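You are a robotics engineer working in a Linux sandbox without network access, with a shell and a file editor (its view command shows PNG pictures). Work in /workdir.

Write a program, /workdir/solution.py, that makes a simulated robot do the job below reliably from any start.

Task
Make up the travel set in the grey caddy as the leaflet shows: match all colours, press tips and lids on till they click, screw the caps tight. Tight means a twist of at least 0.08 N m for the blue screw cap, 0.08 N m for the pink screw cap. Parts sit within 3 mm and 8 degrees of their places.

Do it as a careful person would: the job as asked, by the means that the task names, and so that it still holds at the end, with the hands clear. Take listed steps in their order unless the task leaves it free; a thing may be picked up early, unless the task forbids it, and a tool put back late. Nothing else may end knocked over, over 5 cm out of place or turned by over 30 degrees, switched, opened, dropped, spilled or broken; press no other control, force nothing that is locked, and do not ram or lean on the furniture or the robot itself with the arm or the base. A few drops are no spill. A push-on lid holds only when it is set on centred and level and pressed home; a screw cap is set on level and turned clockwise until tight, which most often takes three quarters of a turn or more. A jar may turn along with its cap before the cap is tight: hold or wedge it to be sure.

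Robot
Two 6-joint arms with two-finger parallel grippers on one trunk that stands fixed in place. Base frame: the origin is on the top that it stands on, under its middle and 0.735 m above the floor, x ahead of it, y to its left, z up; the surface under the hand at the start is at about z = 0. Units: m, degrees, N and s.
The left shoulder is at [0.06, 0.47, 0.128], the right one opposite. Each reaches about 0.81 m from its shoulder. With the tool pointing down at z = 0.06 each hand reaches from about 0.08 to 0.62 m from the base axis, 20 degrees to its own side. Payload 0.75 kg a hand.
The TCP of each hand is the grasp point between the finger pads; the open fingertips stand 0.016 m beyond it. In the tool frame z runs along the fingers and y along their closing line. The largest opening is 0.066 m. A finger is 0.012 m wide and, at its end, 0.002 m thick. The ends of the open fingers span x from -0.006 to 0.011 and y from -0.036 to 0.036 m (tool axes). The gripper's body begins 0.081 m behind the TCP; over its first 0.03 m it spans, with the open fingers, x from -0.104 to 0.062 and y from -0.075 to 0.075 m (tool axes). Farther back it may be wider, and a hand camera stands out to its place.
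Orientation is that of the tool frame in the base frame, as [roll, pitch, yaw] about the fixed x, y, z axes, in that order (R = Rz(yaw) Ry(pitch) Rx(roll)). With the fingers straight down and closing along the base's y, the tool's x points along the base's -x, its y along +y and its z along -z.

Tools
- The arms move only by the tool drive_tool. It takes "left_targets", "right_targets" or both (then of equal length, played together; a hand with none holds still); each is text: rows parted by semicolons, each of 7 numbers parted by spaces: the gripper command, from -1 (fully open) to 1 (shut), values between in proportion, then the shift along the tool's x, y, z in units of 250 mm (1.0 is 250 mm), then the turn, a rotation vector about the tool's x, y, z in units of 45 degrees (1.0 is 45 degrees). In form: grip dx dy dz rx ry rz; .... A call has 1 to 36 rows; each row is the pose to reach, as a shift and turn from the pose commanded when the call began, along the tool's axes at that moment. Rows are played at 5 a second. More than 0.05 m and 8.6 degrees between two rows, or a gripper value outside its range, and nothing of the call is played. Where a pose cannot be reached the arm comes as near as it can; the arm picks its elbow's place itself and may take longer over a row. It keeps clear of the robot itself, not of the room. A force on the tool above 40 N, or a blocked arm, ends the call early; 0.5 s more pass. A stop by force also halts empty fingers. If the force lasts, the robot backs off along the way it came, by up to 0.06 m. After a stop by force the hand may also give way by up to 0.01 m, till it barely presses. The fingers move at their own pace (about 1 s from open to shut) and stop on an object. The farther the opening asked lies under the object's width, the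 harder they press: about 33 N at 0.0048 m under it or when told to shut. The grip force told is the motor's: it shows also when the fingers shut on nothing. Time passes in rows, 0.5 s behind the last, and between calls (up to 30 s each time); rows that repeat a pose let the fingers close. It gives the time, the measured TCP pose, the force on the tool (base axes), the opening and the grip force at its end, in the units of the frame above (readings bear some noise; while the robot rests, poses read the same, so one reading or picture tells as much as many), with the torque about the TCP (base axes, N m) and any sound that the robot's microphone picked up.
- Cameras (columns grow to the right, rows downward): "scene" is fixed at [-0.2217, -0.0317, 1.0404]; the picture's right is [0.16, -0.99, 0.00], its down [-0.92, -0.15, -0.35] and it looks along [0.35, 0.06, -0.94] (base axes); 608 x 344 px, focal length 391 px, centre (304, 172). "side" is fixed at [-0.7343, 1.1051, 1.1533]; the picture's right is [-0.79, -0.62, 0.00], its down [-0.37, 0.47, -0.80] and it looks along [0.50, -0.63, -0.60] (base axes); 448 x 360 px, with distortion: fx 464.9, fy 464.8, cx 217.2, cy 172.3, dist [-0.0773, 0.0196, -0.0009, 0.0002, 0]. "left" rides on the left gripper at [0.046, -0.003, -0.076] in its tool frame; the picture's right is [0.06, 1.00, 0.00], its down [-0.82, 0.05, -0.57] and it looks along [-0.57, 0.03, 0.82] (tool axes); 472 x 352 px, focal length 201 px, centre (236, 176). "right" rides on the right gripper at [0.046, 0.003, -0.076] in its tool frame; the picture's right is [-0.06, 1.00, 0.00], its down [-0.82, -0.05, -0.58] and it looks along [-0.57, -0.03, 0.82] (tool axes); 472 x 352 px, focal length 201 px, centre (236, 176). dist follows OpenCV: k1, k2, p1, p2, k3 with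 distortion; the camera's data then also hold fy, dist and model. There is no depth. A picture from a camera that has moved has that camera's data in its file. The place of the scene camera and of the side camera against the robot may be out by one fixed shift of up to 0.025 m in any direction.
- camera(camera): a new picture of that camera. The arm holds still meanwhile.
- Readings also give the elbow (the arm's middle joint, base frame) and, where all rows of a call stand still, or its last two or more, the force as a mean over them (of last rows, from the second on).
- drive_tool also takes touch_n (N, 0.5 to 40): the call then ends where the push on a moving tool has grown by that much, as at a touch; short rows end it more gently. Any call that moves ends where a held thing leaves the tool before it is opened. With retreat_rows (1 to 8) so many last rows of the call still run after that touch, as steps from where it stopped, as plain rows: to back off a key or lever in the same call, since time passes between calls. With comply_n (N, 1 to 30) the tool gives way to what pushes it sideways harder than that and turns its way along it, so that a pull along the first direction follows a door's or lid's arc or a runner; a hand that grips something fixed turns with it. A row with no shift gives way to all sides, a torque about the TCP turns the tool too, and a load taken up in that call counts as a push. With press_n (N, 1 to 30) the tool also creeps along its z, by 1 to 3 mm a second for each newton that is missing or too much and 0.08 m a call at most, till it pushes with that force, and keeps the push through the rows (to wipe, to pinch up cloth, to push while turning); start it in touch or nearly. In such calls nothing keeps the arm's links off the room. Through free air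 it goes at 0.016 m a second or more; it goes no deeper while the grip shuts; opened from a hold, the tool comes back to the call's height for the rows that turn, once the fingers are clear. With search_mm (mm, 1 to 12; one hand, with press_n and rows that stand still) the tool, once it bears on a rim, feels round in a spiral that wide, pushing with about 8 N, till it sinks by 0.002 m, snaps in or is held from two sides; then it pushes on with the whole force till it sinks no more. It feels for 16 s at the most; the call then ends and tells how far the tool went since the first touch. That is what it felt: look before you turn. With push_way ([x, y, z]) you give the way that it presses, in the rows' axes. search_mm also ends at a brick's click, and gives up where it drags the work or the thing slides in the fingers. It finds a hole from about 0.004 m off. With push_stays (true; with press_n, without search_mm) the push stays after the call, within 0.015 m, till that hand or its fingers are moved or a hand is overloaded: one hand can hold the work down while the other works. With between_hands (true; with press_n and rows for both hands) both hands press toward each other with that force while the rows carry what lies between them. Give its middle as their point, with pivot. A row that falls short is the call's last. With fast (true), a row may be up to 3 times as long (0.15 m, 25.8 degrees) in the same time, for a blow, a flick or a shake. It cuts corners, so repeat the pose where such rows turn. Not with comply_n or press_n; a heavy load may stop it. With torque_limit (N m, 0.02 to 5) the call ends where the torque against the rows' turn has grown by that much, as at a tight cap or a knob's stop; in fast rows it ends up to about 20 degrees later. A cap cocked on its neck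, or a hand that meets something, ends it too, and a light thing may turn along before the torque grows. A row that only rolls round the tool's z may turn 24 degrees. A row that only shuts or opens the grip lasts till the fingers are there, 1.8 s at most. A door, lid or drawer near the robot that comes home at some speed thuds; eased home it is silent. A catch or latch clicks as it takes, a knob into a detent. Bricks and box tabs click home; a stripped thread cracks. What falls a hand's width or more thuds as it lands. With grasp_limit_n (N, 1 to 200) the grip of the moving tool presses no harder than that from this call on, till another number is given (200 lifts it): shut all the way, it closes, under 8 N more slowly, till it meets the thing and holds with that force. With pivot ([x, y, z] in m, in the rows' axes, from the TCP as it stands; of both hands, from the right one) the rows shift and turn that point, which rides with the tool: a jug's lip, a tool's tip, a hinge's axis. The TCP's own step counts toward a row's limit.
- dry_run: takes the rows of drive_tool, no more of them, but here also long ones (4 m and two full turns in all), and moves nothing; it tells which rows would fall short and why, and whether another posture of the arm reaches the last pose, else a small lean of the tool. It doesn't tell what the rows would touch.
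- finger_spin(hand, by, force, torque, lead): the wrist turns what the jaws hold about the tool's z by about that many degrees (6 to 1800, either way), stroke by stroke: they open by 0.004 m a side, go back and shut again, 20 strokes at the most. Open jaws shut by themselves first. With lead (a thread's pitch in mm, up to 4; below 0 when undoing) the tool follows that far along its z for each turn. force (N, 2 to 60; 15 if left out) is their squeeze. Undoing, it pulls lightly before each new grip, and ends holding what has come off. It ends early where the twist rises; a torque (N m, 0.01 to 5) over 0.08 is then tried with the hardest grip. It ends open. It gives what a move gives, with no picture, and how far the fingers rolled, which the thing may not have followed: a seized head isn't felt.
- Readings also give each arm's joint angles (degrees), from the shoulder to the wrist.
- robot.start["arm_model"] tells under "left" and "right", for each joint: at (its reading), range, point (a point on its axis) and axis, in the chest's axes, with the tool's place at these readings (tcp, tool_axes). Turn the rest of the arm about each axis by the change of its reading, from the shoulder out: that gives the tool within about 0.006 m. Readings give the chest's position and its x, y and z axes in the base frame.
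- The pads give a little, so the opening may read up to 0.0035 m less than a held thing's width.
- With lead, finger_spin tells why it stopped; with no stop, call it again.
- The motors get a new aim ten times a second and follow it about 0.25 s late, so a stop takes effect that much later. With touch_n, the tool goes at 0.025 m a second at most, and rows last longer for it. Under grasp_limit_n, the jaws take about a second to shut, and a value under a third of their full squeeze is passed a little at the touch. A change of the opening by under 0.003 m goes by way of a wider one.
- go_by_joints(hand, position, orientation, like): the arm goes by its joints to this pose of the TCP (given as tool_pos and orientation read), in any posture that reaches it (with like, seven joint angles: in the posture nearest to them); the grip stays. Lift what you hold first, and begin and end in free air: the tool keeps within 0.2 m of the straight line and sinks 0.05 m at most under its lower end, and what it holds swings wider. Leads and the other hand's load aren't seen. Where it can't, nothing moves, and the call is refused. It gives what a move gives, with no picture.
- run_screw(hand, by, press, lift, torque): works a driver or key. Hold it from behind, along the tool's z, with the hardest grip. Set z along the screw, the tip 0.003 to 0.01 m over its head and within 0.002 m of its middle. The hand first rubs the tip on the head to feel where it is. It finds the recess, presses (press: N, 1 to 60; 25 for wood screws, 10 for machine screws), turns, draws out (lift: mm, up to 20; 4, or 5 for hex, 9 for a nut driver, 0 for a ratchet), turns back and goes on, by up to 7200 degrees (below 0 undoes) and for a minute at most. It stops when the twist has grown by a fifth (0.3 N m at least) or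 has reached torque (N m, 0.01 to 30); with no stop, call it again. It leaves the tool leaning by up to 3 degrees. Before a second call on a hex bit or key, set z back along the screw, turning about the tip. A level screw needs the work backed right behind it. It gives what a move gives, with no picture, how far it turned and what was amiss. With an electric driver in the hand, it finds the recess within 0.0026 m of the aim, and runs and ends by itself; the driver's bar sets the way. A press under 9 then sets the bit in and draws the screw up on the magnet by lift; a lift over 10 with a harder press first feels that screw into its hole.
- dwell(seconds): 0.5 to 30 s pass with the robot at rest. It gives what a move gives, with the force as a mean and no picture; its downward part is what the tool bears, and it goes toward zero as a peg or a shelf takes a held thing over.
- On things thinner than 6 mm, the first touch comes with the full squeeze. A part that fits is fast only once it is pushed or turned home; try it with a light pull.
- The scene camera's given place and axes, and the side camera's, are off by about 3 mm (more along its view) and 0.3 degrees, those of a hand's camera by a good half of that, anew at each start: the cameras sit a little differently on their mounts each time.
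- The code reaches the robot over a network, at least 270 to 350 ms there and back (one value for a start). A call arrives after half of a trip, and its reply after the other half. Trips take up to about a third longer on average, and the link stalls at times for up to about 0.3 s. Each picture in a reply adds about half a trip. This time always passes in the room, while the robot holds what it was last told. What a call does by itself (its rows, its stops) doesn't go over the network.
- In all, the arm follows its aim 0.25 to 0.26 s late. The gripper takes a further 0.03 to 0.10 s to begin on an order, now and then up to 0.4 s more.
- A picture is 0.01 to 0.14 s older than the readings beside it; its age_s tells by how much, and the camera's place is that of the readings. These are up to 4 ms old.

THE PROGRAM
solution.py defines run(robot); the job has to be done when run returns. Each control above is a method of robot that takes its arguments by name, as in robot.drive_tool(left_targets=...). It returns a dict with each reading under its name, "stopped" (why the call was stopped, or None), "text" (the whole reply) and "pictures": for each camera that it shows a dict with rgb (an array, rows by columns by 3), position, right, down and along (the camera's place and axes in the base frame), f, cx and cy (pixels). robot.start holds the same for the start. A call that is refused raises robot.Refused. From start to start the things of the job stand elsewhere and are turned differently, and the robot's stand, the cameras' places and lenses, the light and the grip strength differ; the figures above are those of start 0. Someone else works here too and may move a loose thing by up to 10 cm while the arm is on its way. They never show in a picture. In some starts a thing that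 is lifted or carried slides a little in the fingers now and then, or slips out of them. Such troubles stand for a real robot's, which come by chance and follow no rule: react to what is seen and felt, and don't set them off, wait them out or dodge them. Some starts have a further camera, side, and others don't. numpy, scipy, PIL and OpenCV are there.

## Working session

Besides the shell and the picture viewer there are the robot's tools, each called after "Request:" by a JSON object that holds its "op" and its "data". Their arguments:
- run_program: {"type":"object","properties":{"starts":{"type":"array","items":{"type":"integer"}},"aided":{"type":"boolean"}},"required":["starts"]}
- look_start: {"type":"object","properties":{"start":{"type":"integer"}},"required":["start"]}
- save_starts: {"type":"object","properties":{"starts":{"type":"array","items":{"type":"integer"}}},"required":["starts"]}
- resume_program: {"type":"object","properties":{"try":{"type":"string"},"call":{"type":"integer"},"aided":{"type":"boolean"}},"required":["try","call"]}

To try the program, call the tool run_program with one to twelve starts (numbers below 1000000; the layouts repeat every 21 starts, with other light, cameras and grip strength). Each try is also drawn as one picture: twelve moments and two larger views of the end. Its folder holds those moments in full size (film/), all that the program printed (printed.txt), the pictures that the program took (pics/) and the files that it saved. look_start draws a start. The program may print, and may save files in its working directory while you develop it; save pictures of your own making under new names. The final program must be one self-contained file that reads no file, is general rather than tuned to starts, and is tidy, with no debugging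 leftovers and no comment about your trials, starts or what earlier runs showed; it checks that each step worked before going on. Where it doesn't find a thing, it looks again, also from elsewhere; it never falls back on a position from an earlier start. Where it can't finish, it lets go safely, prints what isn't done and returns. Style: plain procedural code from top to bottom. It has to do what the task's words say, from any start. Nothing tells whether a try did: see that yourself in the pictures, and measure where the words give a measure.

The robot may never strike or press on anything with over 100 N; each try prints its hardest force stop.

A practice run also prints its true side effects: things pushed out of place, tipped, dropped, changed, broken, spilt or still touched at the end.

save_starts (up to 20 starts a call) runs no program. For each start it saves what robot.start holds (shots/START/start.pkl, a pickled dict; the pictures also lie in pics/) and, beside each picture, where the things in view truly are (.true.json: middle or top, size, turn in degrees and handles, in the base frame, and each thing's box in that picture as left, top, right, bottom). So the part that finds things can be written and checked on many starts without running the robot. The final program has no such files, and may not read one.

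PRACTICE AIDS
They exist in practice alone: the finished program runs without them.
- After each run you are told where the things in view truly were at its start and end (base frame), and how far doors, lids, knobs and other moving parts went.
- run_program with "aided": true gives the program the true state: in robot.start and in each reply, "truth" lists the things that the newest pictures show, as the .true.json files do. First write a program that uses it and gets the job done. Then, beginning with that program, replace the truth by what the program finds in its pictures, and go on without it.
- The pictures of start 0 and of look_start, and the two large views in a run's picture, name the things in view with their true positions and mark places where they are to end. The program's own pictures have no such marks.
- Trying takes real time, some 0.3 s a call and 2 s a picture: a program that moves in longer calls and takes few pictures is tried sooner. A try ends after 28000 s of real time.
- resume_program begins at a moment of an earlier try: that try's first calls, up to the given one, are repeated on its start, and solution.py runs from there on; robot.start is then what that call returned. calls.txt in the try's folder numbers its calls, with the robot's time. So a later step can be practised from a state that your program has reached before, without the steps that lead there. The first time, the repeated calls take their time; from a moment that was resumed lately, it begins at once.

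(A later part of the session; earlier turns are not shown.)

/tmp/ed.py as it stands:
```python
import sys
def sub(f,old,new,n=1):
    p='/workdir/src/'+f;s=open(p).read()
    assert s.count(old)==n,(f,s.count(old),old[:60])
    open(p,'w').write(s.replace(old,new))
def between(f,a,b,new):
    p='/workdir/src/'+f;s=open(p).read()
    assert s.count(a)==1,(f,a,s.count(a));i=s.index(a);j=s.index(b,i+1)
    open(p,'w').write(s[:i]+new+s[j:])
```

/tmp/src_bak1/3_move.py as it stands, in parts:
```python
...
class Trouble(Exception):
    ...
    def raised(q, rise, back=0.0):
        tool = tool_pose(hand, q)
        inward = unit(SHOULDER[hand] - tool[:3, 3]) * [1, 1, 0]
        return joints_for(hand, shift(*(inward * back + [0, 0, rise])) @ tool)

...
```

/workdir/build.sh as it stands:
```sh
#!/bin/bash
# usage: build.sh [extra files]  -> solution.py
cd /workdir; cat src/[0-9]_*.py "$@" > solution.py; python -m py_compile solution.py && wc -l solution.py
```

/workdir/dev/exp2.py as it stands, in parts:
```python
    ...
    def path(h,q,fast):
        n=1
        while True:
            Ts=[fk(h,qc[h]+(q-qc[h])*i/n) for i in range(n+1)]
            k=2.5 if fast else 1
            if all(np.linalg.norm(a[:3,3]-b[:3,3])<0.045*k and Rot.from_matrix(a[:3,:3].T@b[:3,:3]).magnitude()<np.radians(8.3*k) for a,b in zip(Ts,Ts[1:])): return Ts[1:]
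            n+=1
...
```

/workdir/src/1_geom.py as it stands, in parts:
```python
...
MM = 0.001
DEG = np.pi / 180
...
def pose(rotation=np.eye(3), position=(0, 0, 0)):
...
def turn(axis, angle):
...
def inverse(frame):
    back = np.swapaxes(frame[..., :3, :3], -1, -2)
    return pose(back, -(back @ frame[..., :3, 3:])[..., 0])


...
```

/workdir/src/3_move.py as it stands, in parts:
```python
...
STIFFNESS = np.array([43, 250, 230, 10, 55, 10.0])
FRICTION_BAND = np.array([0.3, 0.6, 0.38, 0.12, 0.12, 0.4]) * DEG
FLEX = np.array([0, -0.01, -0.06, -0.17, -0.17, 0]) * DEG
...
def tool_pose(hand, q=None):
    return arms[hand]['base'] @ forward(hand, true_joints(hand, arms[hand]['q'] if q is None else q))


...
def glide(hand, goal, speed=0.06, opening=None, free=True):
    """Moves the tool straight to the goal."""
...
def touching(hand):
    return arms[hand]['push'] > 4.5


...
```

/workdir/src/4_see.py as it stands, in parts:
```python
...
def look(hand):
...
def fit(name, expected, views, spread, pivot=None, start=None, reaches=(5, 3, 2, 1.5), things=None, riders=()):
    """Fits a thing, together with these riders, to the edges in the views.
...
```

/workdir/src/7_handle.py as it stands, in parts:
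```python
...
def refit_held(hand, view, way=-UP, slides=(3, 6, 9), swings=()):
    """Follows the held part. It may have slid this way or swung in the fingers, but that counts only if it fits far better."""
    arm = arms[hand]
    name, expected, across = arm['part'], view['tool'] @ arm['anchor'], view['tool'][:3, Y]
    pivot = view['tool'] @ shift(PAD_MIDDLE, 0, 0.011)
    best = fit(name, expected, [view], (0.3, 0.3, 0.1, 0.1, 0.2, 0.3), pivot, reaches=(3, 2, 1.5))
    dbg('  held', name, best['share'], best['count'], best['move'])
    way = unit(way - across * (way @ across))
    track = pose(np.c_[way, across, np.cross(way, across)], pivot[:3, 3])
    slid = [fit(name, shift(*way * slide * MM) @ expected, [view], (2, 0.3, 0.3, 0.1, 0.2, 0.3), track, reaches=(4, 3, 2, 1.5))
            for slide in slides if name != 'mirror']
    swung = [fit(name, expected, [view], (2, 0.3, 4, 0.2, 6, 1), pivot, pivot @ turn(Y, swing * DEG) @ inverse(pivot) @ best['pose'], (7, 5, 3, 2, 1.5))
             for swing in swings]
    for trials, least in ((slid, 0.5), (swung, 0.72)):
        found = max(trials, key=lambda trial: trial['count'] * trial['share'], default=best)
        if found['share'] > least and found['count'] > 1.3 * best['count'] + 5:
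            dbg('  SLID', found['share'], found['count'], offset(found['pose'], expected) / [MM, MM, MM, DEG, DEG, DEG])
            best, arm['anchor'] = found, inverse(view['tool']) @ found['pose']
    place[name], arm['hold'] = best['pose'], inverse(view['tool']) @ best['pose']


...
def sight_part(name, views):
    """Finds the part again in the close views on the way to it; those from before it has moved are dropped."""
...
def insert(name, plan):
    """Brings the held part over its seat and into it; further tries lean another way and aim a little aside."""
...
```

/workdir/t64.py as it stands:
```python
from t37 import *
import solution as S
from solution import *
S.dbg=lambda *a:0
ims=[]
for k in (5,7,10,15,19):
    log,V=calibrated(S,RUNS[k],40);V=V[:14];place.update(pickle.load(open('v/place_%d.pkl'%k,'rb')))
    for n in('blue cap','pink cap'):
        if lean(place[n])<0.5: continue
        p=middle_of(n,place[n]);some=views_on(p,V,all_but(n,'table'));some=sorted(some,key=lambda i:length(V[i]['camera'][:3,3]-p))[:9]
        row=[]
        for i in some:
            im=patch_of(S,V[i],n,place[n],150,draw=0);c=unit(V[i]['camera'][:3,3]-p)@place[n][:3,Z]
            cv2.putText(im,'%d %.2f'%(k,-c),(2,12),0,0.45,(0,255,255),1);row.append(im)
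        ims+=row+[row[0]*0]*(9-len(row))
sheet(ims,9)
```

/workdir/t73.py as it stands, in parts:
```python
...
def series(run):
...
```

```bash
cd /workdir && sed -n 330,640p src/7_handle.py
```

```text
def set_down(hand, goal):
    """Leaves the held part at the goal."""
    arm = arms[hand]
    name = arm['part']
    travel(hand, overhead(hand, raised(goal, 0.025) @ inverse(arm['hold']), arm['width']))
    view = look(hand)
    refit_held(hand, view)
    if not review_around(goal[:3, 3], view) and distance(mapped(goal, SHAPES[name]['hull']), all_but(name, 'table', *HOLDERS), 0.02).min() < 0.02:
        raise Trouble('the place for the %s is taken' % name)
    travel(hand, joints_for(hand, raised(goal, 0.025) @ inverse(arm['hold'])))
    glide(hand, raised(goal, 0.008) @ inverse(arm['hold']), 0.04)
    for level in (4, 0.5, -1.5, -3):
        bear(hand, raised(goal, level * MM), -UP, 2)
        dbg('  down', offset(place[name], goal) / [MM, MM, MM, DEG, DEG, DEG], arm['push'])
        if arm['push'] > max(level, 2.5):
            break
    let_go(hand, min(arm['width'] + 0.012, OPEN))
    place[name] = goal
    session['offered'].discard(name)
    review(name, look(hand))


def mouth_of(name, plan):
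    return shift(*plan.get('aside', ())) @ seat_of(name) @ shift(z=SEATS[name][2] * MM) @ turn(Z, plan['turn'])


def sunk(name):
    return seat_of(name)[Z, 3] + SEATS[name][2] * MM - place[name][Z, 3]


def leaning(mouth, way, back, height, tilt):
    return nudged(mouth, np.r_[height * UP - back * way, tilt * np.cross(UP, way)])


def outward(hand, point):
    """The level direction in which the arm is stiffest."""
    return unit((point - SHOULDER[hand]) * [1, 1, 0])


def ways_in(name, plan):
    """Directions in which the part may lean on its way in, the best first."""
    hand, mouth = plan['hand'], mouth_of(name, plan)
    tilt, back, *_, corner = ENTRIES[kind(name)] * ENTRY_UNITS
    stiff = outward(hand, mouth[:3, 3])
    if corner:
        ways = rotated(turn(Z, np.array([corner, -corner, np.pi + corner, np.pi - corner])), mouth[:3, X])
    else:
        ways = rotated(turn(Z, np.arange(0, 360, 30) * DEG), stiff)
    seated = raised(mouth, -SEATS[name][2] * MM)
    tools = np.array([[leaning(mouth, way, back, height, tilt) for height in (0.02, 0.001)] + [seated] for way in ways]) @ inverse(arms[hand]['hold'])
    costs = comfort(hand, tools, arms[hand]['width'], all_but(name), 3) + 2 * (1 - abs(ways @ stiff)) - 0.3 * ways @ stiff * np.sign(back)
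    if not np.isfinite(costs).any():
        raise Trouble('the %s cannot go in as it is held' % name)
    return ways[np.argsort(costs)[:np.isfinite(costs).sum()]]


def hover(name, plan, way, height):
    """The tool pose that holds the part's low edge this high over the mouth."""
    tilt, back, reach = (ENTRIES[kind(name)] * ENTRY_UNITS)[:3]
    return leaning(mouth_of(name, plan), way, back, reach * np.sin(tilt) + height, tilt) @ inverse(arms[plan['hand']]['hold'])


def sight_work(hand, swings=()):
    """Looks at the held part and at its seat; tells whether the seat showed."""
    arm, view = arms[hand], look(hand)
    name = arm['part']
    refit_held(hand, view, swings=swings)
    if kind(name) == 'cap' and view['camera'][Z, 3] > place[name][Z, 3] + 0.04 and wrong_way_round(name, place[name], [view], 0.45):
        arm.update({key: turned_over(name, arm[key]) for key in ('hold', 'anchor', 'origin')})
        raise Trouble('the %s is upside down' % name)
    shown = sight_seat(name, view)
    if session['astray']:
        raise Trouble('the caddy is not where it was')
    return shown


def come_down(name, plan, way):
    """Brings the part close over the mouth; tells whether it has met nothing on the way."""
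    hand = plan['hand']
    for height in (0.013, 0.009, 0.005)[2 * (kind(name) != 'cap'):]:
        glide(hand, hover(name, plan, way, height), 0.04)
        if touching(hand):
            return False
    return True


def lead_in(name, plan, way):
    """Dips the part's low edge into the mouth, slides it to the wall, and straightens it on the way down."""
    hand, mouth = plan['hand'], mouth_of(name, plan)
    tilt, back, _, strength, depth = (ENTRIES[kind(name)] * ENTRY_UNITS)[:5]
    slide, stiff = way * np.sign(back), outward(hand, mouth[:3, 3])
    push = strength * (slide + 1.2 * stiff * (slide @ stiff))
    dbg('  hover', rel(name, plan, way))
    for level in np.array([0, -1.5, -3]) * MM:
        bear(hand, leaning(mouth, way, back, level, tilt), -2 * UP, 2 if level else 3)
        dbg('  dip', rel(name, plan, way), arms[hand]['push'])
        if arms[hand]['push'] > 2.4:
            break
    bear(hand, leaning(mouth, way, 0, level, tilt), push - 2 * UP, 4)
    dbg('  slide', rel(name, plan, way), arms[hand]['push'])
    bear(hand, raised(mouth, level - 0.001), push - 2.5 * UP, 5)
    dbg('  straight', rel(name, plan, way), arms[hand]['push'])
    bear(hand, raised(mouth, -depth), 0.2 * push - UP, 3)
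    dbg('  sink', rel(name, plan, way), arms[hand]['push'])


def lower(name, plan):
    """Takes the part on down toward its seat till it meets resistance."""
    hand, depth = plan['hand'], SEATS[name][2] * MM
    for level in np.r_[np.arange(sunk(name) + 0.005, depth - 0.002, 0.005), depth]:
        if kind(name) in ('cap', *SNAPPING) or arms[hand]['push'] > 6:
            break
        bear(hand, raised(mouth_of(name, plan), -level), -(3 if level == depth else 1) * UP, 2)
        dbg('  lower', rel(name, plan), arms[hand]['push'])


def insert(name, plan):
    """Brings the held part over its seat and into it; further tries lean another way and aim a little aside."""
    hand = plan['hand']
    arm = arms[hand]
    over_nozzle = 0.017 * (kind(name) == 'cap')
    session['offered'].add(name)
    for _ in range(2):
        before = place['caddy']
        travel(hand, overhead(hand, hover(name, plan, ways_in(name, plan)[0], 0.022 + over_nozzle), arm['width']))
        shown = sight_work(hand)
        if length(place['caddy'][:3, 3] - before[:3, 3]) < 0.012:
            break
    ways = ways_in(name, plan)
    dbg('  way', ways[0], outward(hand, seat_of(name)[:3, 3]))
    if sunk(name) < -0.04 - over_nozzle:
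        travel(hand, joints_for(hand, hover(name, plan, ways[0], 0.02 + over_nozzle)))
    if not shown:
        glide(hand, hover(name, plan, ways[0], over_nozzle + 0.01))
        shown = sight_work(hand)
    for attempt, aside in enumerate((0, 0, 2, -2, 3.5, -3.5)):
        way, plan['aside'] = ways[attempt % 2 % len(ways)], sideways(hand) * aside * MM
        if over_nozzle and sunk(name) < -0.012:
            trim(hand, hover(name, plan, way, over_nozzle + 0.004), arm['hold'][:3, 3], 1.2 * MM)
        free = come_down(name, plan, way)
        if not sight_work(hand, (-14, 0, 14) * (attempt > 0)) and not shown:
            raise Trouble('the seat of the %s does not show' % name)
        if free:
            trim(hand, hover(name, plan, way, 0.004 if over_nozzle else 0.003), arm['hold'][:3, 3], 0.9 * MM)
        early = (tool_pose(hand) - hover(name, plan, way, 0))[Z, 3]
        if not touching(hand):
            lead_in(name, plan, way)
        elif 0 < early < 0.008:
            dbg('  EARLY', early / MM, arm['push'])
            arm['anchor'] = arm['hold'] = inverse(tool_pose(hand)) @ raised(tool_pose(hand) @ arm['anchor'], -early)
        if sunk(name) > 2.5 * MM:
            lower(name, plan)
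        if sunk(name) > ENTRIES[kind(name)][5] * MM or name in session['fast']:
            return
        glide(hand, raised(tool_pose(hand), max(sunk(name), 0) + 0.005))
        if not ready(name):
            break
    raise Trouble('the %s does not go in' % name)


def press_home(name, plan):
    """Presses a tip or lid till it clicks, as hard as the arm is stiff enough for, lets go of the part and looks how it stands."""
    hand = plan['hand']
    status[name] = 'started'
    most = min(0.04 / length(give(hand, place[name], UP)[:3]), 29)
    for force in np.unique(np.minimum((7, 12, 18, 24, 29), most)):
        if kind(name) in SNAPPING and name not in session['fast']:
            bear(hand, raised(mouth_of(name, plan), -sunk(name)), -force * UP, 3)
            dbg('  press', force, rel(name, plan), arms[hand]['push'])
    leeway = 3.5 if sunk(name) > (SEATS[name][2] - 3) * MM else 1.5
    let_go(hand, plan['release'])
    if not any(judge(name, view, leeway) for view in (side_looks(hand, tool_pose(hand)) if name == 'mirror' else [look(hand)])):
        status[name] = 'done' if name in session['fast'] else 'lost'


def deliver(name, aside=False):
    """Takes a loose part to its seat, or to a better place."""
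    plan = plan_for(name, aside)
    dbg('PLAN', name, plan and {key: value for key, value in plan.items() if key != 'pinch'}, plan and plan['pinch'][:4], 'from', middle_of(name, place[name]) / MM, lean(place[name]) / DEG)
    if not plan:
        raise Trouble('no hand can take the %s' % name)
    hand = plan['hand']
    grip(name, plan)
    refit_held(hand, look(hand), sideways(hand), (-3, 3))
    glide(hand, raised(tool_pose(hand), 0.03))
    if 'stop' in plan:
        session['moved'].append(name)
        set_down(hand, plan['stop'] @ turn(Z, plan['turn']))
    else:
        insert(name, plan)
        press_home(name, plan)


def push_again(name):
    """Grips a part that has stuck on its way in and pushes it on; if that fails, it is to be put in anew."""
    grasps = [grasp for hand in HANDS for grasp in grasps_of(name, place[name], hand, all_but(name), 2)]
    if not grasps:
        raise Trouble('no hand can take the %s' % name)
    plan = min(grasps, key=lambda grasp: grasp['cost'])
    grip(name, plan)
    plan.update(turn=turn_in_seat(name), release=plan['opening'])
    lower(name, plan)
    press_home(name, plan)
    if status[name] == 'started':
        status[name] = 'loose'


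def free_arc(name):
    """The hand that can turn the cap farthest in one stroke, the cap's heading at the start, and the number of steps."""
    hold, best = hold_of(CAP_PINCH, 0, 0), (None, 0, 0)
    for hand in sorted(HANDS, key=parked):
        q = np.tile(joints_for(hand, upright(place[name]) @ inverse(hold)), (27, 1))
        q[:, 5] = -SIDE[hand] * np.linspace(-13, 13, 27) * CAP_STEP / 2
        tools = tool_pose(hand, q)
        good = comfort(hand, np.stack([tools, raised(tools, 0.04)], 1), CAP_OPENING, all_but(name, name.replace('cap', 'tip'))) < 5
        for first in np.flatnonzero(good):
            steps = (np.r_[good[first:], False].argmin() - 1) // 2
            if steps > best[2] + 2 * (best[0] not in (None, hand)):
                best = hand, heading(tools[first] @ hold), steps
    return best


def twist_by(hand, axis, angle):
    """Turns the held cap clockwise about this upright axis while pressing it down."""
    cap = place[arms[hand]['part']]
    bear(hand, shift(*axis[:2], cap[Z, 3]) @ turn(Z, heading(cap) - angle), -5 * UP, int(np.ceil(abs(angle) / (8.1 * DEG))))
    dbg('  twist', heading(cap) / DEG, (place[arms[hand]['part']][:3, 3] - axis) / MM, arms[hand]['twist'], arms[hand]['push'], arms[hand]['width'] / MM)


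def stroke(hand, steps, twists):
    """Turns the held cap on by so many steps; tells whether it has come tight."""
    arm = arms[hand]
    axis = place[arm['part']][:3, 3]
    for _ in range(steps):
        twist_by(hand, axis, CAP_STEP)
        tight = np.median(twists) + TIGHT_TWIST
        if arm['twist'] > tight - 0.02:
            twist_by(hand, axis, CAP_STEP / 3)
            if arm['twist'] > tight:
                return True
        twists.append(arm['twist'])
        if length((place[arm['part']][:3, 3] - axis)[:2]) > 0.004 or not within_range(arm['q'] + [0, 0, 0, 0, 0, -SIDE[hand] * 1.5 * CAP_STEP]):
            break
    return False


def screw(name):
    """Turns a cap that sits on its neck, stroke by stroke, till it is tight."""
    hand, first, steps = free_arc(name)
    dbg('SCREW', name, hand, first / DEG, steps)
    if not hand:
        raise Trouble('no hand can turn the %s' % name)
    plan = {'hand': hand, 'pinch': CAP_PINCH, 'slant': 0, 'spin': 0, 'opening': CAP_OPENING}
    arm, twists = arms[hand], [0.06]
    place[name] = shift(*place[name][:3, 3]) @ turn(Z, first)
    grip(name, plan)
    for _ in range(int(np.ceil(60 / steps))):
        axis, start = place[name][:2, 3], arm['q'][5]
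        tight = stroke(hand, steps, twists)
        if tight:
            break
        open_up(hand, CAP_OPENING)
        place[name] = shift(*axis, place[name][Z, 3]) @ turn(Z, first)
        back = np.r_[arm['aim'][:5], start]
        play(hand, rows_along(hand, [arm['aim'], back], 0.05, 22 * DEG) + [back], fast=True)
        glide(hand, grasp_pose(name, plan))
        trim(hand, grasp_pose(name, plan), [0, 0, 0.012], 0.9 * MM, 3)
        shut_on(name, plan)
    let_go(hand, CAP_OPENING)
    height = height_in_seat(name, look(hand))
    dbg('  tight', tight, height)
    if height is None:
        status[name] = 'lost'
    if not tight or height is not None and height > 2.5 * MM:
        raise Trouble('the %s does not come tight' % name)
    session['fast'].add(name)
    status[name] = 'done'


def recover(hand):
    """Frees the hand after a trouble; a loose part that it still holds goes back to where it came from."""
    arm = arms[hand]
    name = arm['part']
    if name and status[name] == 'loose' and holding(hand):
        for back in (True, False):
            try:
                glide(hand, raised(tool_pose(hand), 0.03 * back))
                return set_down(hand, arm['origin'] if back else dropped(name, place[name]))
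            except Trouble as trouble:
                dbg('  while putting back:', trouble)
                if not arm['part'] or not holding(hand):
                    break
    if name:
        status[name] = 'lost'
        place[name] = place[name] if holding(hand) else dropped(name, place[name])
    try:
        if arm['part'] or arm['opening'] == 0:
            arm['part'] = None
            stay(hand, min(arm['width'] + 0.012, OPEN))
        low = clearance(hand, arm['q'], arm['width'], {'table': pose()}, None, SAFE_HEIGHT)[0]
        if low < SAFE_HEIGHT - 0.01:
            glide(hand, raised(tool_pose(hand), min(SAFE_HEIGHT - low, 0.04)))
    except Trouble as trouble:
        print(trouble)
```

```bash
cd /workdir && export OMP_NUM_THREADS=1 OPENBLAS_NUM_THREADS=1 && cat t70.py t74.py t73.py dev/aid.py dev/snap.py && (time python t39.py 5 7 10 2>&1 | tail -20) 
```

```text
import sys,re;sys.path.insert(0,'dev')
from snap import *
import solution as S,snap
from solution import *
np.set_printoptions(precision=1,suppress=True)
for a in sys.argv[1:]:
    run,c=a.split(':');v=at(S,run,int(c));n=arms[v['hand']]['part'];print(a,n);refit_held(v['hand'],v);print('  ->',sight_seat(n,v),session['astray'])
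from t73 import *
run,a,b=sys.argv[1],int(sys.argv[2]),int(sys.argv[3])
for h,L in series(run).items():
    for e in L:
        if a<=e['i']<=b: print(e['i'],h[0],e['n'],'da',(e['a']-e['a0'])/DEG,'dq',(e['q']-e['q0'])/DEG,'a-q',(e['a']-e['q'])/DEG,'z %.1f'%(forward(h,e['q'])[2,3]*1000),'Fz',e['F'][2])
import sys;sys.path.insert(0,'dev')
from off import *
import solution as S
from solution import *
np.set_printoptions(precision=2,suppress=True,linewidth=200)
def series(run):
    log=load(run);cmd={};last={};out={h:[] for h in HANDS}
    for i,(n,k,r) in enumerate(log):
        if n=='camera':
            continue
        if 'left_tool_pos' not in r: continue
        q={h:backward(h,read_pose(r,h)) for h in HANDS}
        if n=='go_by_joints': cmd[k['hand']]=pose(Rotation.from_euler('xyz',k['orientation'],degrees=True).as_matrix(),k['position'])
        if n=='drive_tool':
            h='left' if 'left_targets' in k else 'right';rows=np.array([x.split() for x in k[h+'_targets'].split(';')],float)
            if h in cmd:
                a0=backward(h,cmd[h]);cmd[h]=cmd[h]@pose(Rotation.from_rotvec(rows[-1,4:]*45,degrees=True).as_matrix(),rows[-1,1:4]*0.25);a=backward(h,cmd[h])
                out[h].append(dict(i=i,a0=a0,a=a,q0=last[h],q=q[h],F=np.array(r[h+'_ft_force']),fast=k['fast'],n=len(rows),grip=rows[-1,0]))
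        last=q
    return out
if __name__=='__main__':
  for run in sys.argv[1:]:
    for h,L in series(run).items():
        L=[e for e in L if not e['fast'] and abs(e['F'][2])<2.5 and e['grip']<0.9 and e['n']>1]
        if len(L)<10: continue
        res=[]
        for j in range(6):
            A=[];b=[]
            for e in L:
                d=(e['q']-e['q0'])[j]/DEG
                sag=(np.array([0,-0.7,0.55,0,0,0])+[0,0.235,0,0,0,0]*weight_torques(h,e['q']))[j]
                if abs(d)>0.08: A.append([1,np.sign(d)]);b.append((e['a']-e['q'])[j]/DEG+sag)
            A=np.array(A);b=np.array(b);x=np.linalg.lstsq(A,b,rcond=None)[0];res.append('%5.2f %4.2f ~%4.2f'%(x[0],x[1],np.median(abs(b-A@x))*1.5))
        print(run[4:],h[0],len(L),' | '.join(res))

NAMES={'travel caddy':'caddy','flat lens case':'case','pocket mirror':'mirror','lens applicator':'applicator','travel set leaflet':'leaflet','first travel set parts board':'left board','second travel set parts board':'right board'}
def short(n): return NAMES.get(n) or n.split()[0]+' '+n.split()[-1]
def all_truth():
    d={}
    for e in _out[1] if _out else ():
        for t in e[2].get('truth') or []: d[short(t['name'])]=t
    return d
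def rel(name,plan,way=np.array([1.,0,0])):
    o=offset(place[name],mouth_of(name,plan));A=np.array([way,np.cross(UP,way),[0,0,1]]);return np.r_[A@o[:3]/MM,A@o[3:]/DEG]
def dbg_truth(name):
    tr=all_truth()
    if name in tr and 'caddy' in tr:
        c=tr['caddy'];t=tr[name];p=mapped(inverse(shift(*c['centre'][:2],0)@turn(Z,c['yaw']*DEG)),np.array(t['centre'],float))/MM
        dbg('  TRUTH',name,status[name],'in caddy',p[:2],t['foot_top_z'],'yaw',t['yaw']-c['yaw'],'tilt',t.get('tilt',0))
def dbg_checkpoint(tag):
    if not _out: return
    dbg('CHECKPOINT',tag,'call',len(_out[1])-1)
    _pickle.dump((arms,place,status,{k:v for k,v in session.items() if k not in('robot',)}),open('ck_%s.pkl'%tag.replace(' ','_'),'wb'))
def restore(robot,run,tag):
    a,p,st,s=_pickle.load(open('/workdir/runs/%s/ck_%s.pkl'%(run,tag.replace(' ','_')),'rb'))
    arms.update(a);place.clear();place.update(p);status.update(st);session.update(s,robot=robot)
"State before each look of a run: from snap.pkl, or by replaying the log through the run's own program."
import copy,importlib.util,os,pickle,sys
sys.path.insert(0,'/workdir/dev')
from off import *
def snaps(run,program='/tmp/sol_mock.py'):
    f='/workdir/runs/%s/snap.pkl'%run
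    if not os.path.exists(f):
        log=load(run);refs=pickle.load(open('runs/%s/log.pkl'%run,'rb'))[1]
        spec=importlib.util.spec_from_file_location('old',program);O=importlib.util.module_from_spec(spec);spec.loader.exec_module(O)
        O.dbg=lambda *a:0;out={}
        class R:
            class Refused(Exception): pass
            start=log[0][2];k=0
            def __getattr__(s,name):
                def call(**kw):
                    if refs and refs[0][0]==s.k+1 and refs[0][1]==name: raise s.Refused(refs.pop(0)[2])
                    s.k+=1;assert log[s.k][0]==name,(s.k,name,log[s.k][0])
                    if name=='camera': out[s.k]=copy.deepcopy((O.place,O.status,O.arms))
                    return log[s.k][2]
                return call
        try: O._job(R())
        except AssertionError as e: print('diverged',e)
        pickle.dump(out,open(f,'wb'))
    return pickle.load(open(f,'rb'))
_cache={}
def at(S,run,call):
    "puts the state before that look into S and gives the view"
    if run not in _cache: _cache[run]=(load(run),snaps(run))
    log,sn=_cache[run];p,st,a=copy.deepcopy(sn[call])
    S.place.clear();S.place.update(p);S.status.update(st);S.arms.update(a);r=log[call][2]
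    class R: camera=staticmethod(lambda camera:r)
    S.session.update(robot=R,work='caddy',astray=False,offered=set(S.SEATS),fast=set(),tried=[],moved=[]);v=S.look(log[call][1]['camera']);v['call']=call;v['truth']=truths(log,call+1);return v
def looks(run):
    if run not in _cache: _cache[run]=(load(run),snaps(run))
    return sorted(_cache[run][1])
if __name__=='__main__':
    for run in sys.argv[1:]: print(run,len(snaps(run)))
5 006_start5 1.6s 6.7s
      blue cap views 13 filled 0.40 share 0.85 count 415 err [0.4 1.  0.5] tilt 90/91 yaw 0
7 006_start7 1.5s 8.5s

10 007_start10 1.5s 7.5s

real	0m29.651s
user	0m29.541s
sys	0m0.550s
```

```bash
cd /workdir && export OMP_NUM_THREADS=1 OPENBLAS_NUM_THREADS=1 && cp -r src /tmp/src_bak6 && python - <<'E'
import sys;sys.path.insert(0,'/tmp')
from ed import *
sub('7_handle.py','''             for swing in swings]
    for trials, least in ((slid, 0.5), (swung, 0.72)):''','''             for swing in swings]
    axle = pose(expected[:3, :3], pivot[:3, 3])
    rolled = [fit(name, expected, [view], (0.5, 0.3, 0.3, 0.3, 0.3, 5), axle, axle @ turn(Z, roll * DEG) @ inverse(axle) @ expected, (7, 5, 3, 2, 1.5))
              for roll in (-8, 0, 8) if name == 'case']
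    for trials, least in ((slid, 0.5), (rolled, 0.4), (swung, 0.72)):''')
sub('7_handle.py','It may have slid this way or swung in the fingers,','It may have slid this way or turned in the fingers,')
E
./build.sh dev/rec.py dev/aid.py; ls runs/021_start10 | head -20; python t70.py 021_start10:433 021_start10:436 021_start10:444 021_start10:496 2>&1 | cut -c1-200
```

```text
2288 solution.py
calls.txt
ck_applicator.pkl
ck_blue_bottle.pkl
ck_blue_cap.pkl
ck_blue_tip.pkl
ck_case.pkl
ck_green_lid.pkl
ck_mirror.pkl
ck_survey.pkl
dbg.txt
film
film.png
log.pkl
pics
printed.txt
snap.pkl
solution.py
021_start10:433 case
  held case 0.36 88.50 [0.3 -0.0 0.1 -0.0 0.0 -0.4]
  SLID 0.58 145.49 [1.4 -0.3 -0.4 1.1 -0.3 4.9]
  caddy False 0.73 87.16 [-0.2 0.0 -0.0 0.0 0.4 -0.0]
  -> True False
021_start10:436 case
  held case 0.37 91.50 [0.3 0.0 0.1 -0.0 0.0 -0.3]
  SLID 0.63 160.48 [1.4 -0.2 -0.3 1.5 -0.2 4.9]
  caddy False 0.87 90.94 [-0.4 -0.3 0.2 -0.2 0.2 -0.2]
  -> True False
021_start10:444 case
  held case 0.33 81.00 [0.3 -0.0 0.1 0.0 0.4 -0.3]
  SLID 0.64 160.50 [1.7 -0.8 0.6 -1.4 -0.3 5.9]
  caddy False 0.93 84.51 [2.2 -0.7 0.2 -0.4 0.5 0.6]
  -> True False
021_start10:496 case
  held case 0.23 58.50 [-0.3 -0.2 -0.0 0.0 0.1 -0.3]
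  SLID 0.50 126.00 [-4.0 -1.9 1.8 0.8 2.9 12.9]
  caddy False 0.00 0.00 [0.0 0.0 0.0 0.0 0.0 0.0]
  -> False False
```

```bash
cd /workdir && cat dev/rec.py && awk -F'[][ ]' '$2>=420 && $2<=470' runs/021_start10/dbg.txt | cut -c1-170 | head -70
```

```text
# ======== development only
import pickle as _pickle, time as _time, traceback as _tb
_out = []
_snap = {}
def _fmt(x):
    if isinstance(x, np.ndarray): return '[' + ' '.join('%.1f' % v for v in (x.ravel() if x.ndim < 2 else np.r_[x[:3, 3] * 1000, lean(x) / DEG])) + ']'
    if isinstance(x, float): return '%.2f' % x
    if isinstance(x, dict): return ' '.join('%s=%s' % (k, _fmt(v)) for k, v in x.items())
    if isinstance(x, (tuple, list)): return '(' + ' '.join(map(_fmt, x)) + ')'
    return str(x)
def dbg(*a):
    s = ' '.join(map(_fmt, a))
    if _out:
        print('[%d %.0f]' % (len(_out[1]) - 1, _out[2][0]), s, file=_out[0], flush=True)
    else:
        print(s)
def _slim(r):
    r = dict(r)
    if r.get('pictures'):
        r['pictures'] = {k: {a: b for a, b in p.items() if a != 'rgb'} for k, p in r['pictures'].items()}
    return r
class _Rec:
    def __init__(s, robot):
        s.r = robot; s.start = robot.start; s.Refused = robot.Refused
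    def __getattr__(s, name):
        def call(**k):
            try:
                r = getattr(s.r, name)(**k)
            except s.r.Refused as e:
                dbg('REFUSED', name, str(e)[:300]); _out[3].append((len(_out[1]), name, str(e))); raise
            _out[1].append((name, k, _slim(r)))
            if name == 'camera':
                _snap[len(_out[1]) - 1] = _pickle.loads(_pickle.dumps((place, status, arms)))
            _out[2][0] = r.get('t', _out[2][0])
            extra = [l for l in r['text'].split('\n') if l and not l.startswith(('left_', 'right_', 'chest', 't:', 'right joints', 'left joints'))]
            if name != 'camera' and (extra or r['stopped']) and not (name == 'dry_run' and 'short' not in r['text']):
                dbg('   >', name, ' | '.join(extra)[:400])
            return r
        return call
_job = run
def run(robot):
    _out[:] = [open('dbg.txt', 'w'), [('start', {}, dict(robot.start))], [0.0], []]
    t0, c0 = _time.time(), _time.process_time()
    try:
        (globals().get('experiment') or _job)(_Rec(robot))
    except Exception:
        dbg(_tb.format_exc()); print(_tb.format_exc()[-600:])
    dbg('real %.0f cpu %.0f' % (_time.time() - t0, _time.process_time() - c0))
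    _pickle.dump(_snap, open('snap.pkl', 'wb'))
    _pickle.dump((_out[1], _out[3]), open('log.pkl', 'wb'))
[420 646]   caddy False 0.78 225.91 [-0.1 0.0 0.2 -0.2 0.2 -0.1]
[420 646]   host pink bottle 0.93 19.37 [-0.1 0.0 -0.0 -0.1 -0.2 -0.1]
[420 646]   in seat pink cap 0.55 35.51 free 50.82 [-2.7 1.2 1.2 7.3 14.5 2.8] [0.2 -0.2 -0.4 0.1 0.3 -0.0]
[420 646]   tight True -0.00
[420 646]   TRUTH pink cap done in caddy [-1.9 24.3] (0.06 0.09) yaw -92.00 tilt 0
[420 646] CHECKPOINT blue cap call 420
[420 646] ==  case loose
[420 646] PLAN case cost=0.60 hand=left slant=0.21 spin=2.62 opening=0.04 release=0.03 turn=0.00 (-18 14 2.50 24) from [76.0 -122.5 19.6] 7.81
[422 650]   review case 0.93 234.20 [0.1 -0.7 -0.3]
[424 652]   loose case 0.86 232.15 [-0.1 -0.3 -0.2 -1.0 -0.1 0.3] tilt 9.36
[426 654]   loose case 0.86 466.17 [0.1 -0.0 0.1 0.1 -0.2 -0.1] tilt 9.21
[427 656]     trim [-0.1 0.0 -1.1] [0.0 -0.4 0.3]
[428 656]   loose case 0.73 598.28 [-0.1 0.2 0.1 -0.1 0.0 -0.0] tilt 9.27
[429 658]   gripped 23.10
[429 658]   hold [2.6 -0.1 0.6 -0.0 0.4 -0.2]
[430 658]   held case 0.68 169.50 [-0.2 -0.4 -0.0 -0.0 0.2 0.1]
[433 664]   held case 0.36 88.50 [0.3 -0.0 0.1 -0.0 0.0 -0.4]
[433 664]   caddy False 0.71 87.16 [-0.2 0.0 -0.0 0.0 0.4 -0.0]
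[433 664]   way [0.8 -0.6 -0.0] [0.1 -1.0 -0.0]
[436 668]   held case 0.37 91.50 [0.3 0.0 0.1 -0.0 0.0 -0.3]
[436 668]   caddy False 0.86 72.23 [-0.4 -0.3 0.4 -0.2 0.1 -0.2]
[436 668]     trim [-0.0 1.0 -2.4] [0.0 -0.3 -0.2]
[437 670]     trim [0.2 0.2 0.9] [-0.0 0.3 -0.1]
[437 670]   hover [-2.5 -0.3 6.1 0.2 6.8 0.1]
[438 672]   dip [-4.8 -1.4 -1.3 -0.0 7.3 0.3] 6.60
[439 674]   slide [-2.0 -0.7 -1.3 0.1 7.1 -1.1] 0.60
[440 676]   straight [2.6 0.7 -0.6 0.1 -0.4 -0.6] 1.50
[441 678]   sink [2.9 0.4 -0.9 -0.0 -0.6 0.0] 11.70
[444 680]   held case 0.33 81.00 [0.3 -0.0 0.1 0.0 0.4 -0.3]
[444 680]   caddy False 0.97 84.51 [2.2 -0.7 0.2 -0.4 0.5 0.5]
[444 680]     trim [2.4 -1.8 -2.9] [0.3 0.1 0.5]
[445 682]     trim [-0.2 -0.7 1.4] [-0.3 0.1 -0.2]
[446 683]     trim [0.3 0.1 0.6] [0.0 -0.0 0.1]
[446 683]   hover [-2.2 -0.2 6.5 0.0 6.9 -0.1]
[447 685]   dip [-1.3 -2.0 -0.0 -0.4 6.6 0.2] 2.80
[448 687]   slide [0.4 -2.4 -0.5 -0.6 6.5 0.5] 1.80
[449 689]   straight [6.3 -2.7 0.0 -0.3 -1.0 -0.2] 2.50
[450 690]   sink [6.5 -2.2 -0.5 -0.1 -1.1 -0.0] 9.90
[453 693]   held case 0.36 88.50 [0.2 -0.0 0.1 -0.0 0.1 0.4]
[453 693]   caddy False 0.75 65.77 [-0.1 0.0 0.6 -0.2 0.1 0.2]
[453 693]     trim [1.2 -0.4 -4.4] [-0.0 -0.7 1.1]
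[454 695]     trim [-0.8 1.4 -1.6] [0.4 0.2 -0.3]
[455 696]     trim [0.2 -0.3 0.4] [-0.1 -0.2 0.2]
[455 696]   hover [-2.9 0.1 6.6 -0.0 7.2 -0.2]
[456 698]   dip [-2.8 -0.3 -0.1 -0.1 7.0 -0.1] 2.30
[457 700]   dip [-2.8 -0.3 -0.2 -0.1 7.0 -0.0] 8.40
[458 701]   slide [1.2 -0.3 -0.5 -0.0 6.6 -0.5] 6.50
[459 703]   straight [6.6 0.9 -0.6 -0.2 -1.3 0.3] 2.80
[460 705]   sink [6.3 0.8 -0.7 -0.2 -1.3 0.3] 10.90
[463 708]   held case 0.38 94.50 [0.1 -0.0 0.1 -0.0 0.1 -0.2]
[463 708]   caddy False 0.82 87.19 [-0.1 0.0 0.2 -0.3 0.5 0.1]
[463 708]     trim [-1.6 -1.3 -2.4] [0.1 0.5 -1.1]
[464 710]     trim [-0.7 0.6 -0.2] [0.2 0.0 -0.0]
[465 711]     trim [-0.3 -1.0 0.5] [-0.1 0.1 0.1]
[466 712]     trim [-0.4 -2.5 -0.1] [-0.5 0.1 -0.2]
[467 713]   hover [-1.6 0.2 6.6 0.1 6.7 -0.0]
[468 715]   dip [-1.4 -1.6 -0.3 -0.3 6.7 0.5] 2.20
[469 716]   dip [-1.2 -1.8 -1.1 -0.4 6.8 0.5] 4.80
[470 718]   slide [4.0 -1.8 -1.2 -0.2 6.3 0.1] 4.00
```

```bash
cd /workdir && grep -h "TROUBLE" runs/021_start*/dbg.txt /dev/null | head -0; grep "TROUBLE" runs/021_start*/dbg.txt | cut -c1-170
```

```text
runs/021_start10/dbg.txt:[493 752] TROUBLE case the case does not go in
runs/021_start10/dbg.txt:[575 873] TROUBLE white lid the fingers do not get round the white lid
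runs/021_start10/dbg.txt:[584 886] TROUBLE white lid the fingers do not get round the white lid
runs/021_start10/dbg.txt:[593 897] TROUBLE white lid the fingers do not get round the white lid
runs/021_start4/dbg.txt:[173 258] TROUBLE blue cap the blue cap is not where it was
runs/021_start5/dbg.txt:[219 339] TROUBLE blue cap the blue cap does not go in
runs/021_start5/dbg.txt:[234 363] TROUBLE pink cap the pink cap is not where it was
runs/021_start5/dbg.txt:[291 447] TROUBLE blue cap the blue cap does not go in
runs/021_start5/dbg.txt:[424 656] TROUBLE blue cap the blue cap lies otherwise than it seemed
runs/021_start6/dbg.txt:[402 629] TROUBLE case the case is not where it was
```

```bash
cd /workdir && awk -F'[][ ]' '$2>=562 && $2<=612' runs/021_start10/dbg.txt | cut -c1-190 | head -60; export OMP_NUM_THREADS=1; python t74.py 021_start10 568 576 | cut -c1-200
```

```text
[562 856]   press 7.00 [1.6 -1.3 -8.3 -0.1 -0.9 0.6] 10.30
[563 857]    > drive_tool heard: snap
[563 857]   press 12.00 [1.0 -1.0 -8.9 0.2 -1.1 0.6] 16.70
[567 862]   caddy False 0.80 256.63 [0.6 -0.2 -0.1 -0.1 0.1 -0.0]
[567 862]   host case 0.92 116.93 [-0.4 0.1 0.1 0.4 0.4 -0.4]
[567 862]   in seat green lid 0.87 49.66 free 49.57 [-0.2 0.0 -0.1 -2.4 1.3 0.2] [0.1 -0.3 -0.5 -0.3 0.2 0.0]
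[567 862]   TRUTH green lid done in caddy [-10.3 -26.2] (0.03 0.04) yaw 131.00 tilt 0
[567 862] ==  white lid loose
[567 862] PLAN white lid cost=5.01 hand=right slant=-0.42 spin=0.26 opening=0.05 release=0.04 turn=0.26 stop=[320.0 -320.0 0.0 0.0] (0 6.50 4 29) from [51.4 -328.6 7.5] 0.08
[569 867]   review white lid 0.97 46.50 [-0.6 0.1 -1.6]
[571 869]   loose white lid 0.92 53.90 [0.2 -1.0 -0.7 -0.0 -0.0 0.0] tilt 0.06
[573 871]   loose white lid 0.89 86.55 [-0.0 -0.3 -1.4 0.0 0.0 0.0] tilt 0.02
[574 873]     trim [0.1 -1.0 -1.2] [0.4 -0.1 -0.2]
[575 873]   loose white lid 0.85 122.90 [0.0 0.1 0.2 -0.0 0.0 -0.0] tilt 0.02
[575 873] TROUBLE white lid the fingers do not get round the white lid
[576 876] ==  white lid loose
[576 876] PLAN white lid cost=10.61 hand=right slant=-0.42 spin=5.24 opening=0.05 release=0.04 turn=-4.71 stop=[320.0 -320.0 0.0 0.0] (0 6.50 4 29) from [51.1 -329.6 4.1] 0.02
[578 879]   review white lid 1.00 47.92 [-0.2 0.5 0.3]
[580 882]   loose white lid 0.72 39.37 [-0.0 -0.5 1.0 0.0 0.0 -0.0] tilt 0.02
[582 884]   loose white lid 0.74 72.00 [-0.0 -0.3 -1.5 0.0 -0.0 0.0] tilt 0.01
[583 886]     trim [-0.6 -2.0 -1.4] [0.2 -0.0 0.3]
[584 886]   loose white lid 0.76 114.00 [-0.2 0.2 0.9 -0.0 -0.0 -0.0] tilt 0.01
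[584 886] TROUBLE white lid the fingers do not get round the white lid
[585 888] ==  white lid loose
[585 888] PLAN white lid cost=9.51 hand=right slant=-0.42 spin=5.50 opening=0.05 release=0.04 turn=-4.97 stop=[320.0 -320.0 0.0 0.0] (0 6.50 4 29) from [50.7 -329.8 4.8] 0.01
[587 891]   review white lid 1.00 48.00 [0.5 1.0 -0.0]
[589 893]   loose white lid 0.88 46.79 [-0.3 -0.4 0.2 -0.0 0.0 -0.0] tilt 0.01
[591 895]   loose white lid 0.85 85.82 [0.1 -0.2 -0.4 -0.0 -0.0 0.0] tilt 0.02
[592 897]     trim [1.1 -1.2 -0.8] [0.3 0.0 0.3]
[593 897]   loose white lid 0.81 117.29 [0.3 -0.2 -1.3 -0.0 0.0 -0.0] tilt 0.02
[593 897] TROUBLE white lid the fingers do not get round the white lid
[594 900] ==  white lid loose
[594 900] PLAN white lid cost=12.04 hand=right slant=0.42 spin=2.09 opening=0.05 release=0.04 turn=0.52 (0 6.50 4 29) from [51.3 -329.6 3.3] 0.02
[596 905]   review white lid 0.95 75.80 [-0.4 0.6 2.8]
[598 907]   loose white lid 0.87 72.00 [0.8 0.9 1.0 0.5 -0.5 -0.0] tilt 0.13
[600 909]   loose white lid 0.62 100.50 [0.2 0.3 0.5 -0.0 -0.0 0.0] tilt 0.11
[601 911]     trim [0.7 1.4 0.4] [-0.1 -0.1 -0.4]
[602 912]     trim [-0.2 1.2 -0.4] [0.4 0.2 0.3]
[603 913]     trim [-0.5 0.0 0.1] [-0.0 0.1 0.1]
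[604 913]   loose white lid 0.59 145.50 [0.0 0.1 0.1 -0.0 0.0 -0.0] tilt 0.14
[605 915]   gripped 27.90
[605 915]   hold [-1.5 0.0 1.1 0.0 -0.6 0.0]
[606 915]   held white lid 0.22 18.00 [-0.4 -0.3 -0.0 0.0 0.0 0.0]
[609 923]   held white lid 0.55 45.00 [-0.1 -0.0 0.1 -0.0 0.1 0.0]
[609 923]   caddy False 0.75 250.23 [-0.2 -0.2 -0.2 0.2 0.8 0.1]
[609 923]   host case 0.96 152.10 [-0.0 0.1 -0.0 -0.1 -0.2 -0.1]
[609 923]   way [0.1 1.0 0.0] [0.1 1.0 -0.0]
[612 927]   held white lid 0.80 64.50 [0.3 -0.3 0.1 -0.0 -0.1 0.1]
[612 927]   caddy False 0.63 137.36 [-0.6 -0.3 0.5 0.3 0.8 0.0]
[612 927]   host case 0.67 66.00 [0.0 0.0 0.0 -0.0 0.1 -0.1]
[612 927]     trim [-0.8 0.2 -1.9] [-0.4 0.3 0.5]
568 r 10 da [ 12.59 -43.47  56.8  -11.83  16.38  77.74] dq [ 12.18 -44.23  55.36 -11.84  16.28  77.92] a-q [ 0.45 -0.8  -0.2  -0.02  0.52  0.34] z 121.9 Fz 0.5
570 r 4 da [  0.13   9.45   7.03   0.27 -15.44  -0.03] dq [  0.3    9.46   6.56   0.27 -15.38   0.36] a-q [ 0.27 -0.82  0.27 -0.02  0.46 -0.05] z 51.9 Fz 1.7
572 r 3 da [-0.64  1.96  3.8  -0.3  -5.74 -0.52] dq [ 0.06  1.56  3.94 -0.21 -5.44 -0.04] a-q [-0.43 -0.42  0.12 -0.12  0.16 -0.53] z 30.5 Fz 1.5
574 r 3 da [-0.09  1.34  2.54 -0.03 -4.15 -0.05] dq [-0.12  1.17  2.16 -0.03 -3.37 -0.33] a-q [-0.39 -0.25  0.5  -0.12 -0.63 -0.24] z 18.1 Fz 14.5
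576 r 5 da [ 0.39 -8.26 -3.88  0.27 10.61 -0.15] dq [-0.17 -8.14 -2.52  0.09  9.93 -0.59] a-q [ 0.17 -0.37 -0.86  0.06  0.05  0.2 ] z 59.9 Fz -1.3
```

```bash
cd /workdir && export OMP_NUM_THREADS=1 OPENBLAS_NUM_THREADS=1 && cat > t75.py <<'E'
from t73 import *
import glob
rows=[[] for _ in range(6)]
for run in sorted(os.path.basename(p) for p in glob.glob('runs/021_*')+glob.glob('runs/019_*')):
    for h,L in series(run).items():
        for p,e in zip(L,L[1:]):
            if e['fast'] or p['fast'] or e['n']!=2 or abs(e['F'][2])>2.5 or abs(p['F'][2])>2.5 or e['i']-p['i']>2: continue
            if abs(e['q']-e['q0']).max()>2*DEG: continue
            for j in range(6):
                rows[j].append([(e['a']-e['a0'])[j]/DEG,(e['q']-e['q0'])[j]/DEG,(p['q']-p['q0'])[j]/DEG,(p['a']-p['a0'])[j]/DEG])
for j in range(6):
    R=np.array(rows[j]);da,dq,pq,pa=R.T
    print('joint',j,len(R))
    for nm,sel in (('same',(np.sign(da)==np.sign(pq))&(abs(pq)>0.1)),('rev',(np.sign(da)!=np.sign(pq))&(abs(pq)>0.1))):
        out=[]
        for lo,hi in ((0,.15),(.15,.3),(.3,.5),(.5,.7),(.7,.9),(.9,1.2),(1.2,1.5),(1.5,2.5)):
            s=sel&(abs(da)>=lo)&(abs(da)<hi)
            if s.sum()>2: x=dq[s]*np.sign(da[s]);out.append('%.2f>%.2f~%.2f(%d)'%(abs(da[s]).mean(),x.mean(),x.std(),s.sum()))
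        print('  ',nm,' '.join(out))
E
sed -i '1a import os' t75.py; python t75.py
```

```text
joint 0 615
   same 0.07>0.12~0.12(53) 0.22>0.34~0.20(5)
   rev 0.08>-0.01~0.03(11) 0.23>-0.02~0.02(7) 0.38>0.01~0.04(11) 0.64>0.10~0.12(126) 0.75>0.25~0.16(47) 0.95>0.40~0.06(3)
joint 1 615
   same 0.08>0.15~0.13(80) 0.22>0.30~0.19(49) 0.38>0.43~0.15(26) 0.62>0.61~0.33(11) 1.11>0.78~0.48(3)
   rev 0.05>-0.04~0.12(13) 0.24>0.03~0.11(6) 0.41>-0.05~0.05(5) 0.59>-0.00~0.04(12) 0.80>-0.02~0.03(10) 1.07>0.03~0.08(16) 1.32>0.26~0.26(173) 1.71>0.61~0.37(14)
joint 2 615
   same 0.08>0.25~0.18(93) 0.21>0.35~0.24(49) 0.41>0.49~0.26(34) 0.59>0.52~0.28(18) 0.80>0.95~0.44(8) 1.09>0.97~0.39(4) 1.35>1.07~0.19(3)
   rev 0.09>-0.20~0.44(12) 0.20>0.15~0.33(17) 0.39>0.04~0.22(21) 0.58>0.05~0.10(22) 0.82>0.12~0.20(120) 1.01>0.41~0.35(69) 1.32>0.52~0.35(13) 1.74>1.13~0.43(5)
joint 3 615
   same 0.06>0.14~0.15(63) 0.21>0.22~0.22(16) 0.35>0.33~0.17(14) 0.57>0.75~0.20(5)
   rev 0.09>0.01~0.12(43) 0.25>0.11~0.16(112) 0.36>0.27~0.18(134) 0.56>0.56~0.18(10) 0.75>0.56~0.21(6)
joint 4 615
   same 0.07>0.28~0.20(82) 0.21>0.37~0.27(37) 0.39>0.37~0.27(27) 0.62>0.65~0.28(18) 0.79>0.84~0.22(16) 1.31>1.19~0.13(4)
   rev 0.08>0.08~0.27(40) 0.24>0.17~0.22(86) 0.39>0.34~0.27(182) 0.56>0.66~0.30(35) 0.77>0.76~0.38(12) 1.02>1.02~0.24(3) 1.30>1.05~0.41(4)
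joint 5 615
   same 0.08>0.30~0.27(59) 0.21>0.45~0.33(14) 0.36>0.33~0.18(12) 0.57>0.59~0.30(9) 0.77>0.86~0.11(4) 1.06>1.16~0.13(4)
   rev 0.11>-0.04~0.18(14) 0.26>-0.02~0.04(8) 0.38>0.03~0.20(22) 0.63>0.09~0.18(25) 0.84>0.22~0.21(120) 0.99>0.46~0.28(174) 1.29>1.01~0.26(6) 1.92>1.18~0.37(11)
```

```bash
cd /workdir && export OMP_NUM_THREADS=1 OPENBLAS_NUM_THREADS=1 && python - <<'E'
import sys;sys.path.insert(0,'/tmp')
from ed import *
sub('7_handle.py','''    for trials, least in ((slid, 0.5), (rolled, 0.4), (swung, 0.72)):''','''    for trials, least, better in ((slid, 0.5, 1.3), (rolled, 0.4, 1.1), (swung, 0.72, 1.3)):''')
sub('7_handle.py',"found['count'] > 1.3 * best['count'] + 5:","found['count'] > better * best['count'] + 5:")
sub('7_handle.py','''0.9 * MM, 3)
    sight_part(name, views + [look(hand)])''','''0.9 * MM, 3)
    if touching(hand):
        glide(hand, raised(tool_pose(hand), 0.001), free=False)
    sight_part(name, views + [look(hand)])''')
sub('3_move.py','np.array([0.3, 0.6, 0.38, 0.12, 0.12, 0.4])','np.array([0.27, 0.56, 0.35, 0.07, 0.07, 0.33])')
E
./build.sh dev/rec.py dev/aid.py; (python mock.py 1 2>&1 | tail -3) ; (python t39.py 15 19 2>&1 | tail; python t64.py 2>&1 | tail -12)
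```

```text
2290 solution.py
1 sim 605 s, 335 calls, 101 looks, cpu 22 [] [] [('left', np.int64(13)), ('left', np.int64(13))]
15 018_start15 1.7s 9.4s

19 018_start19 1.6s 8.7s
```

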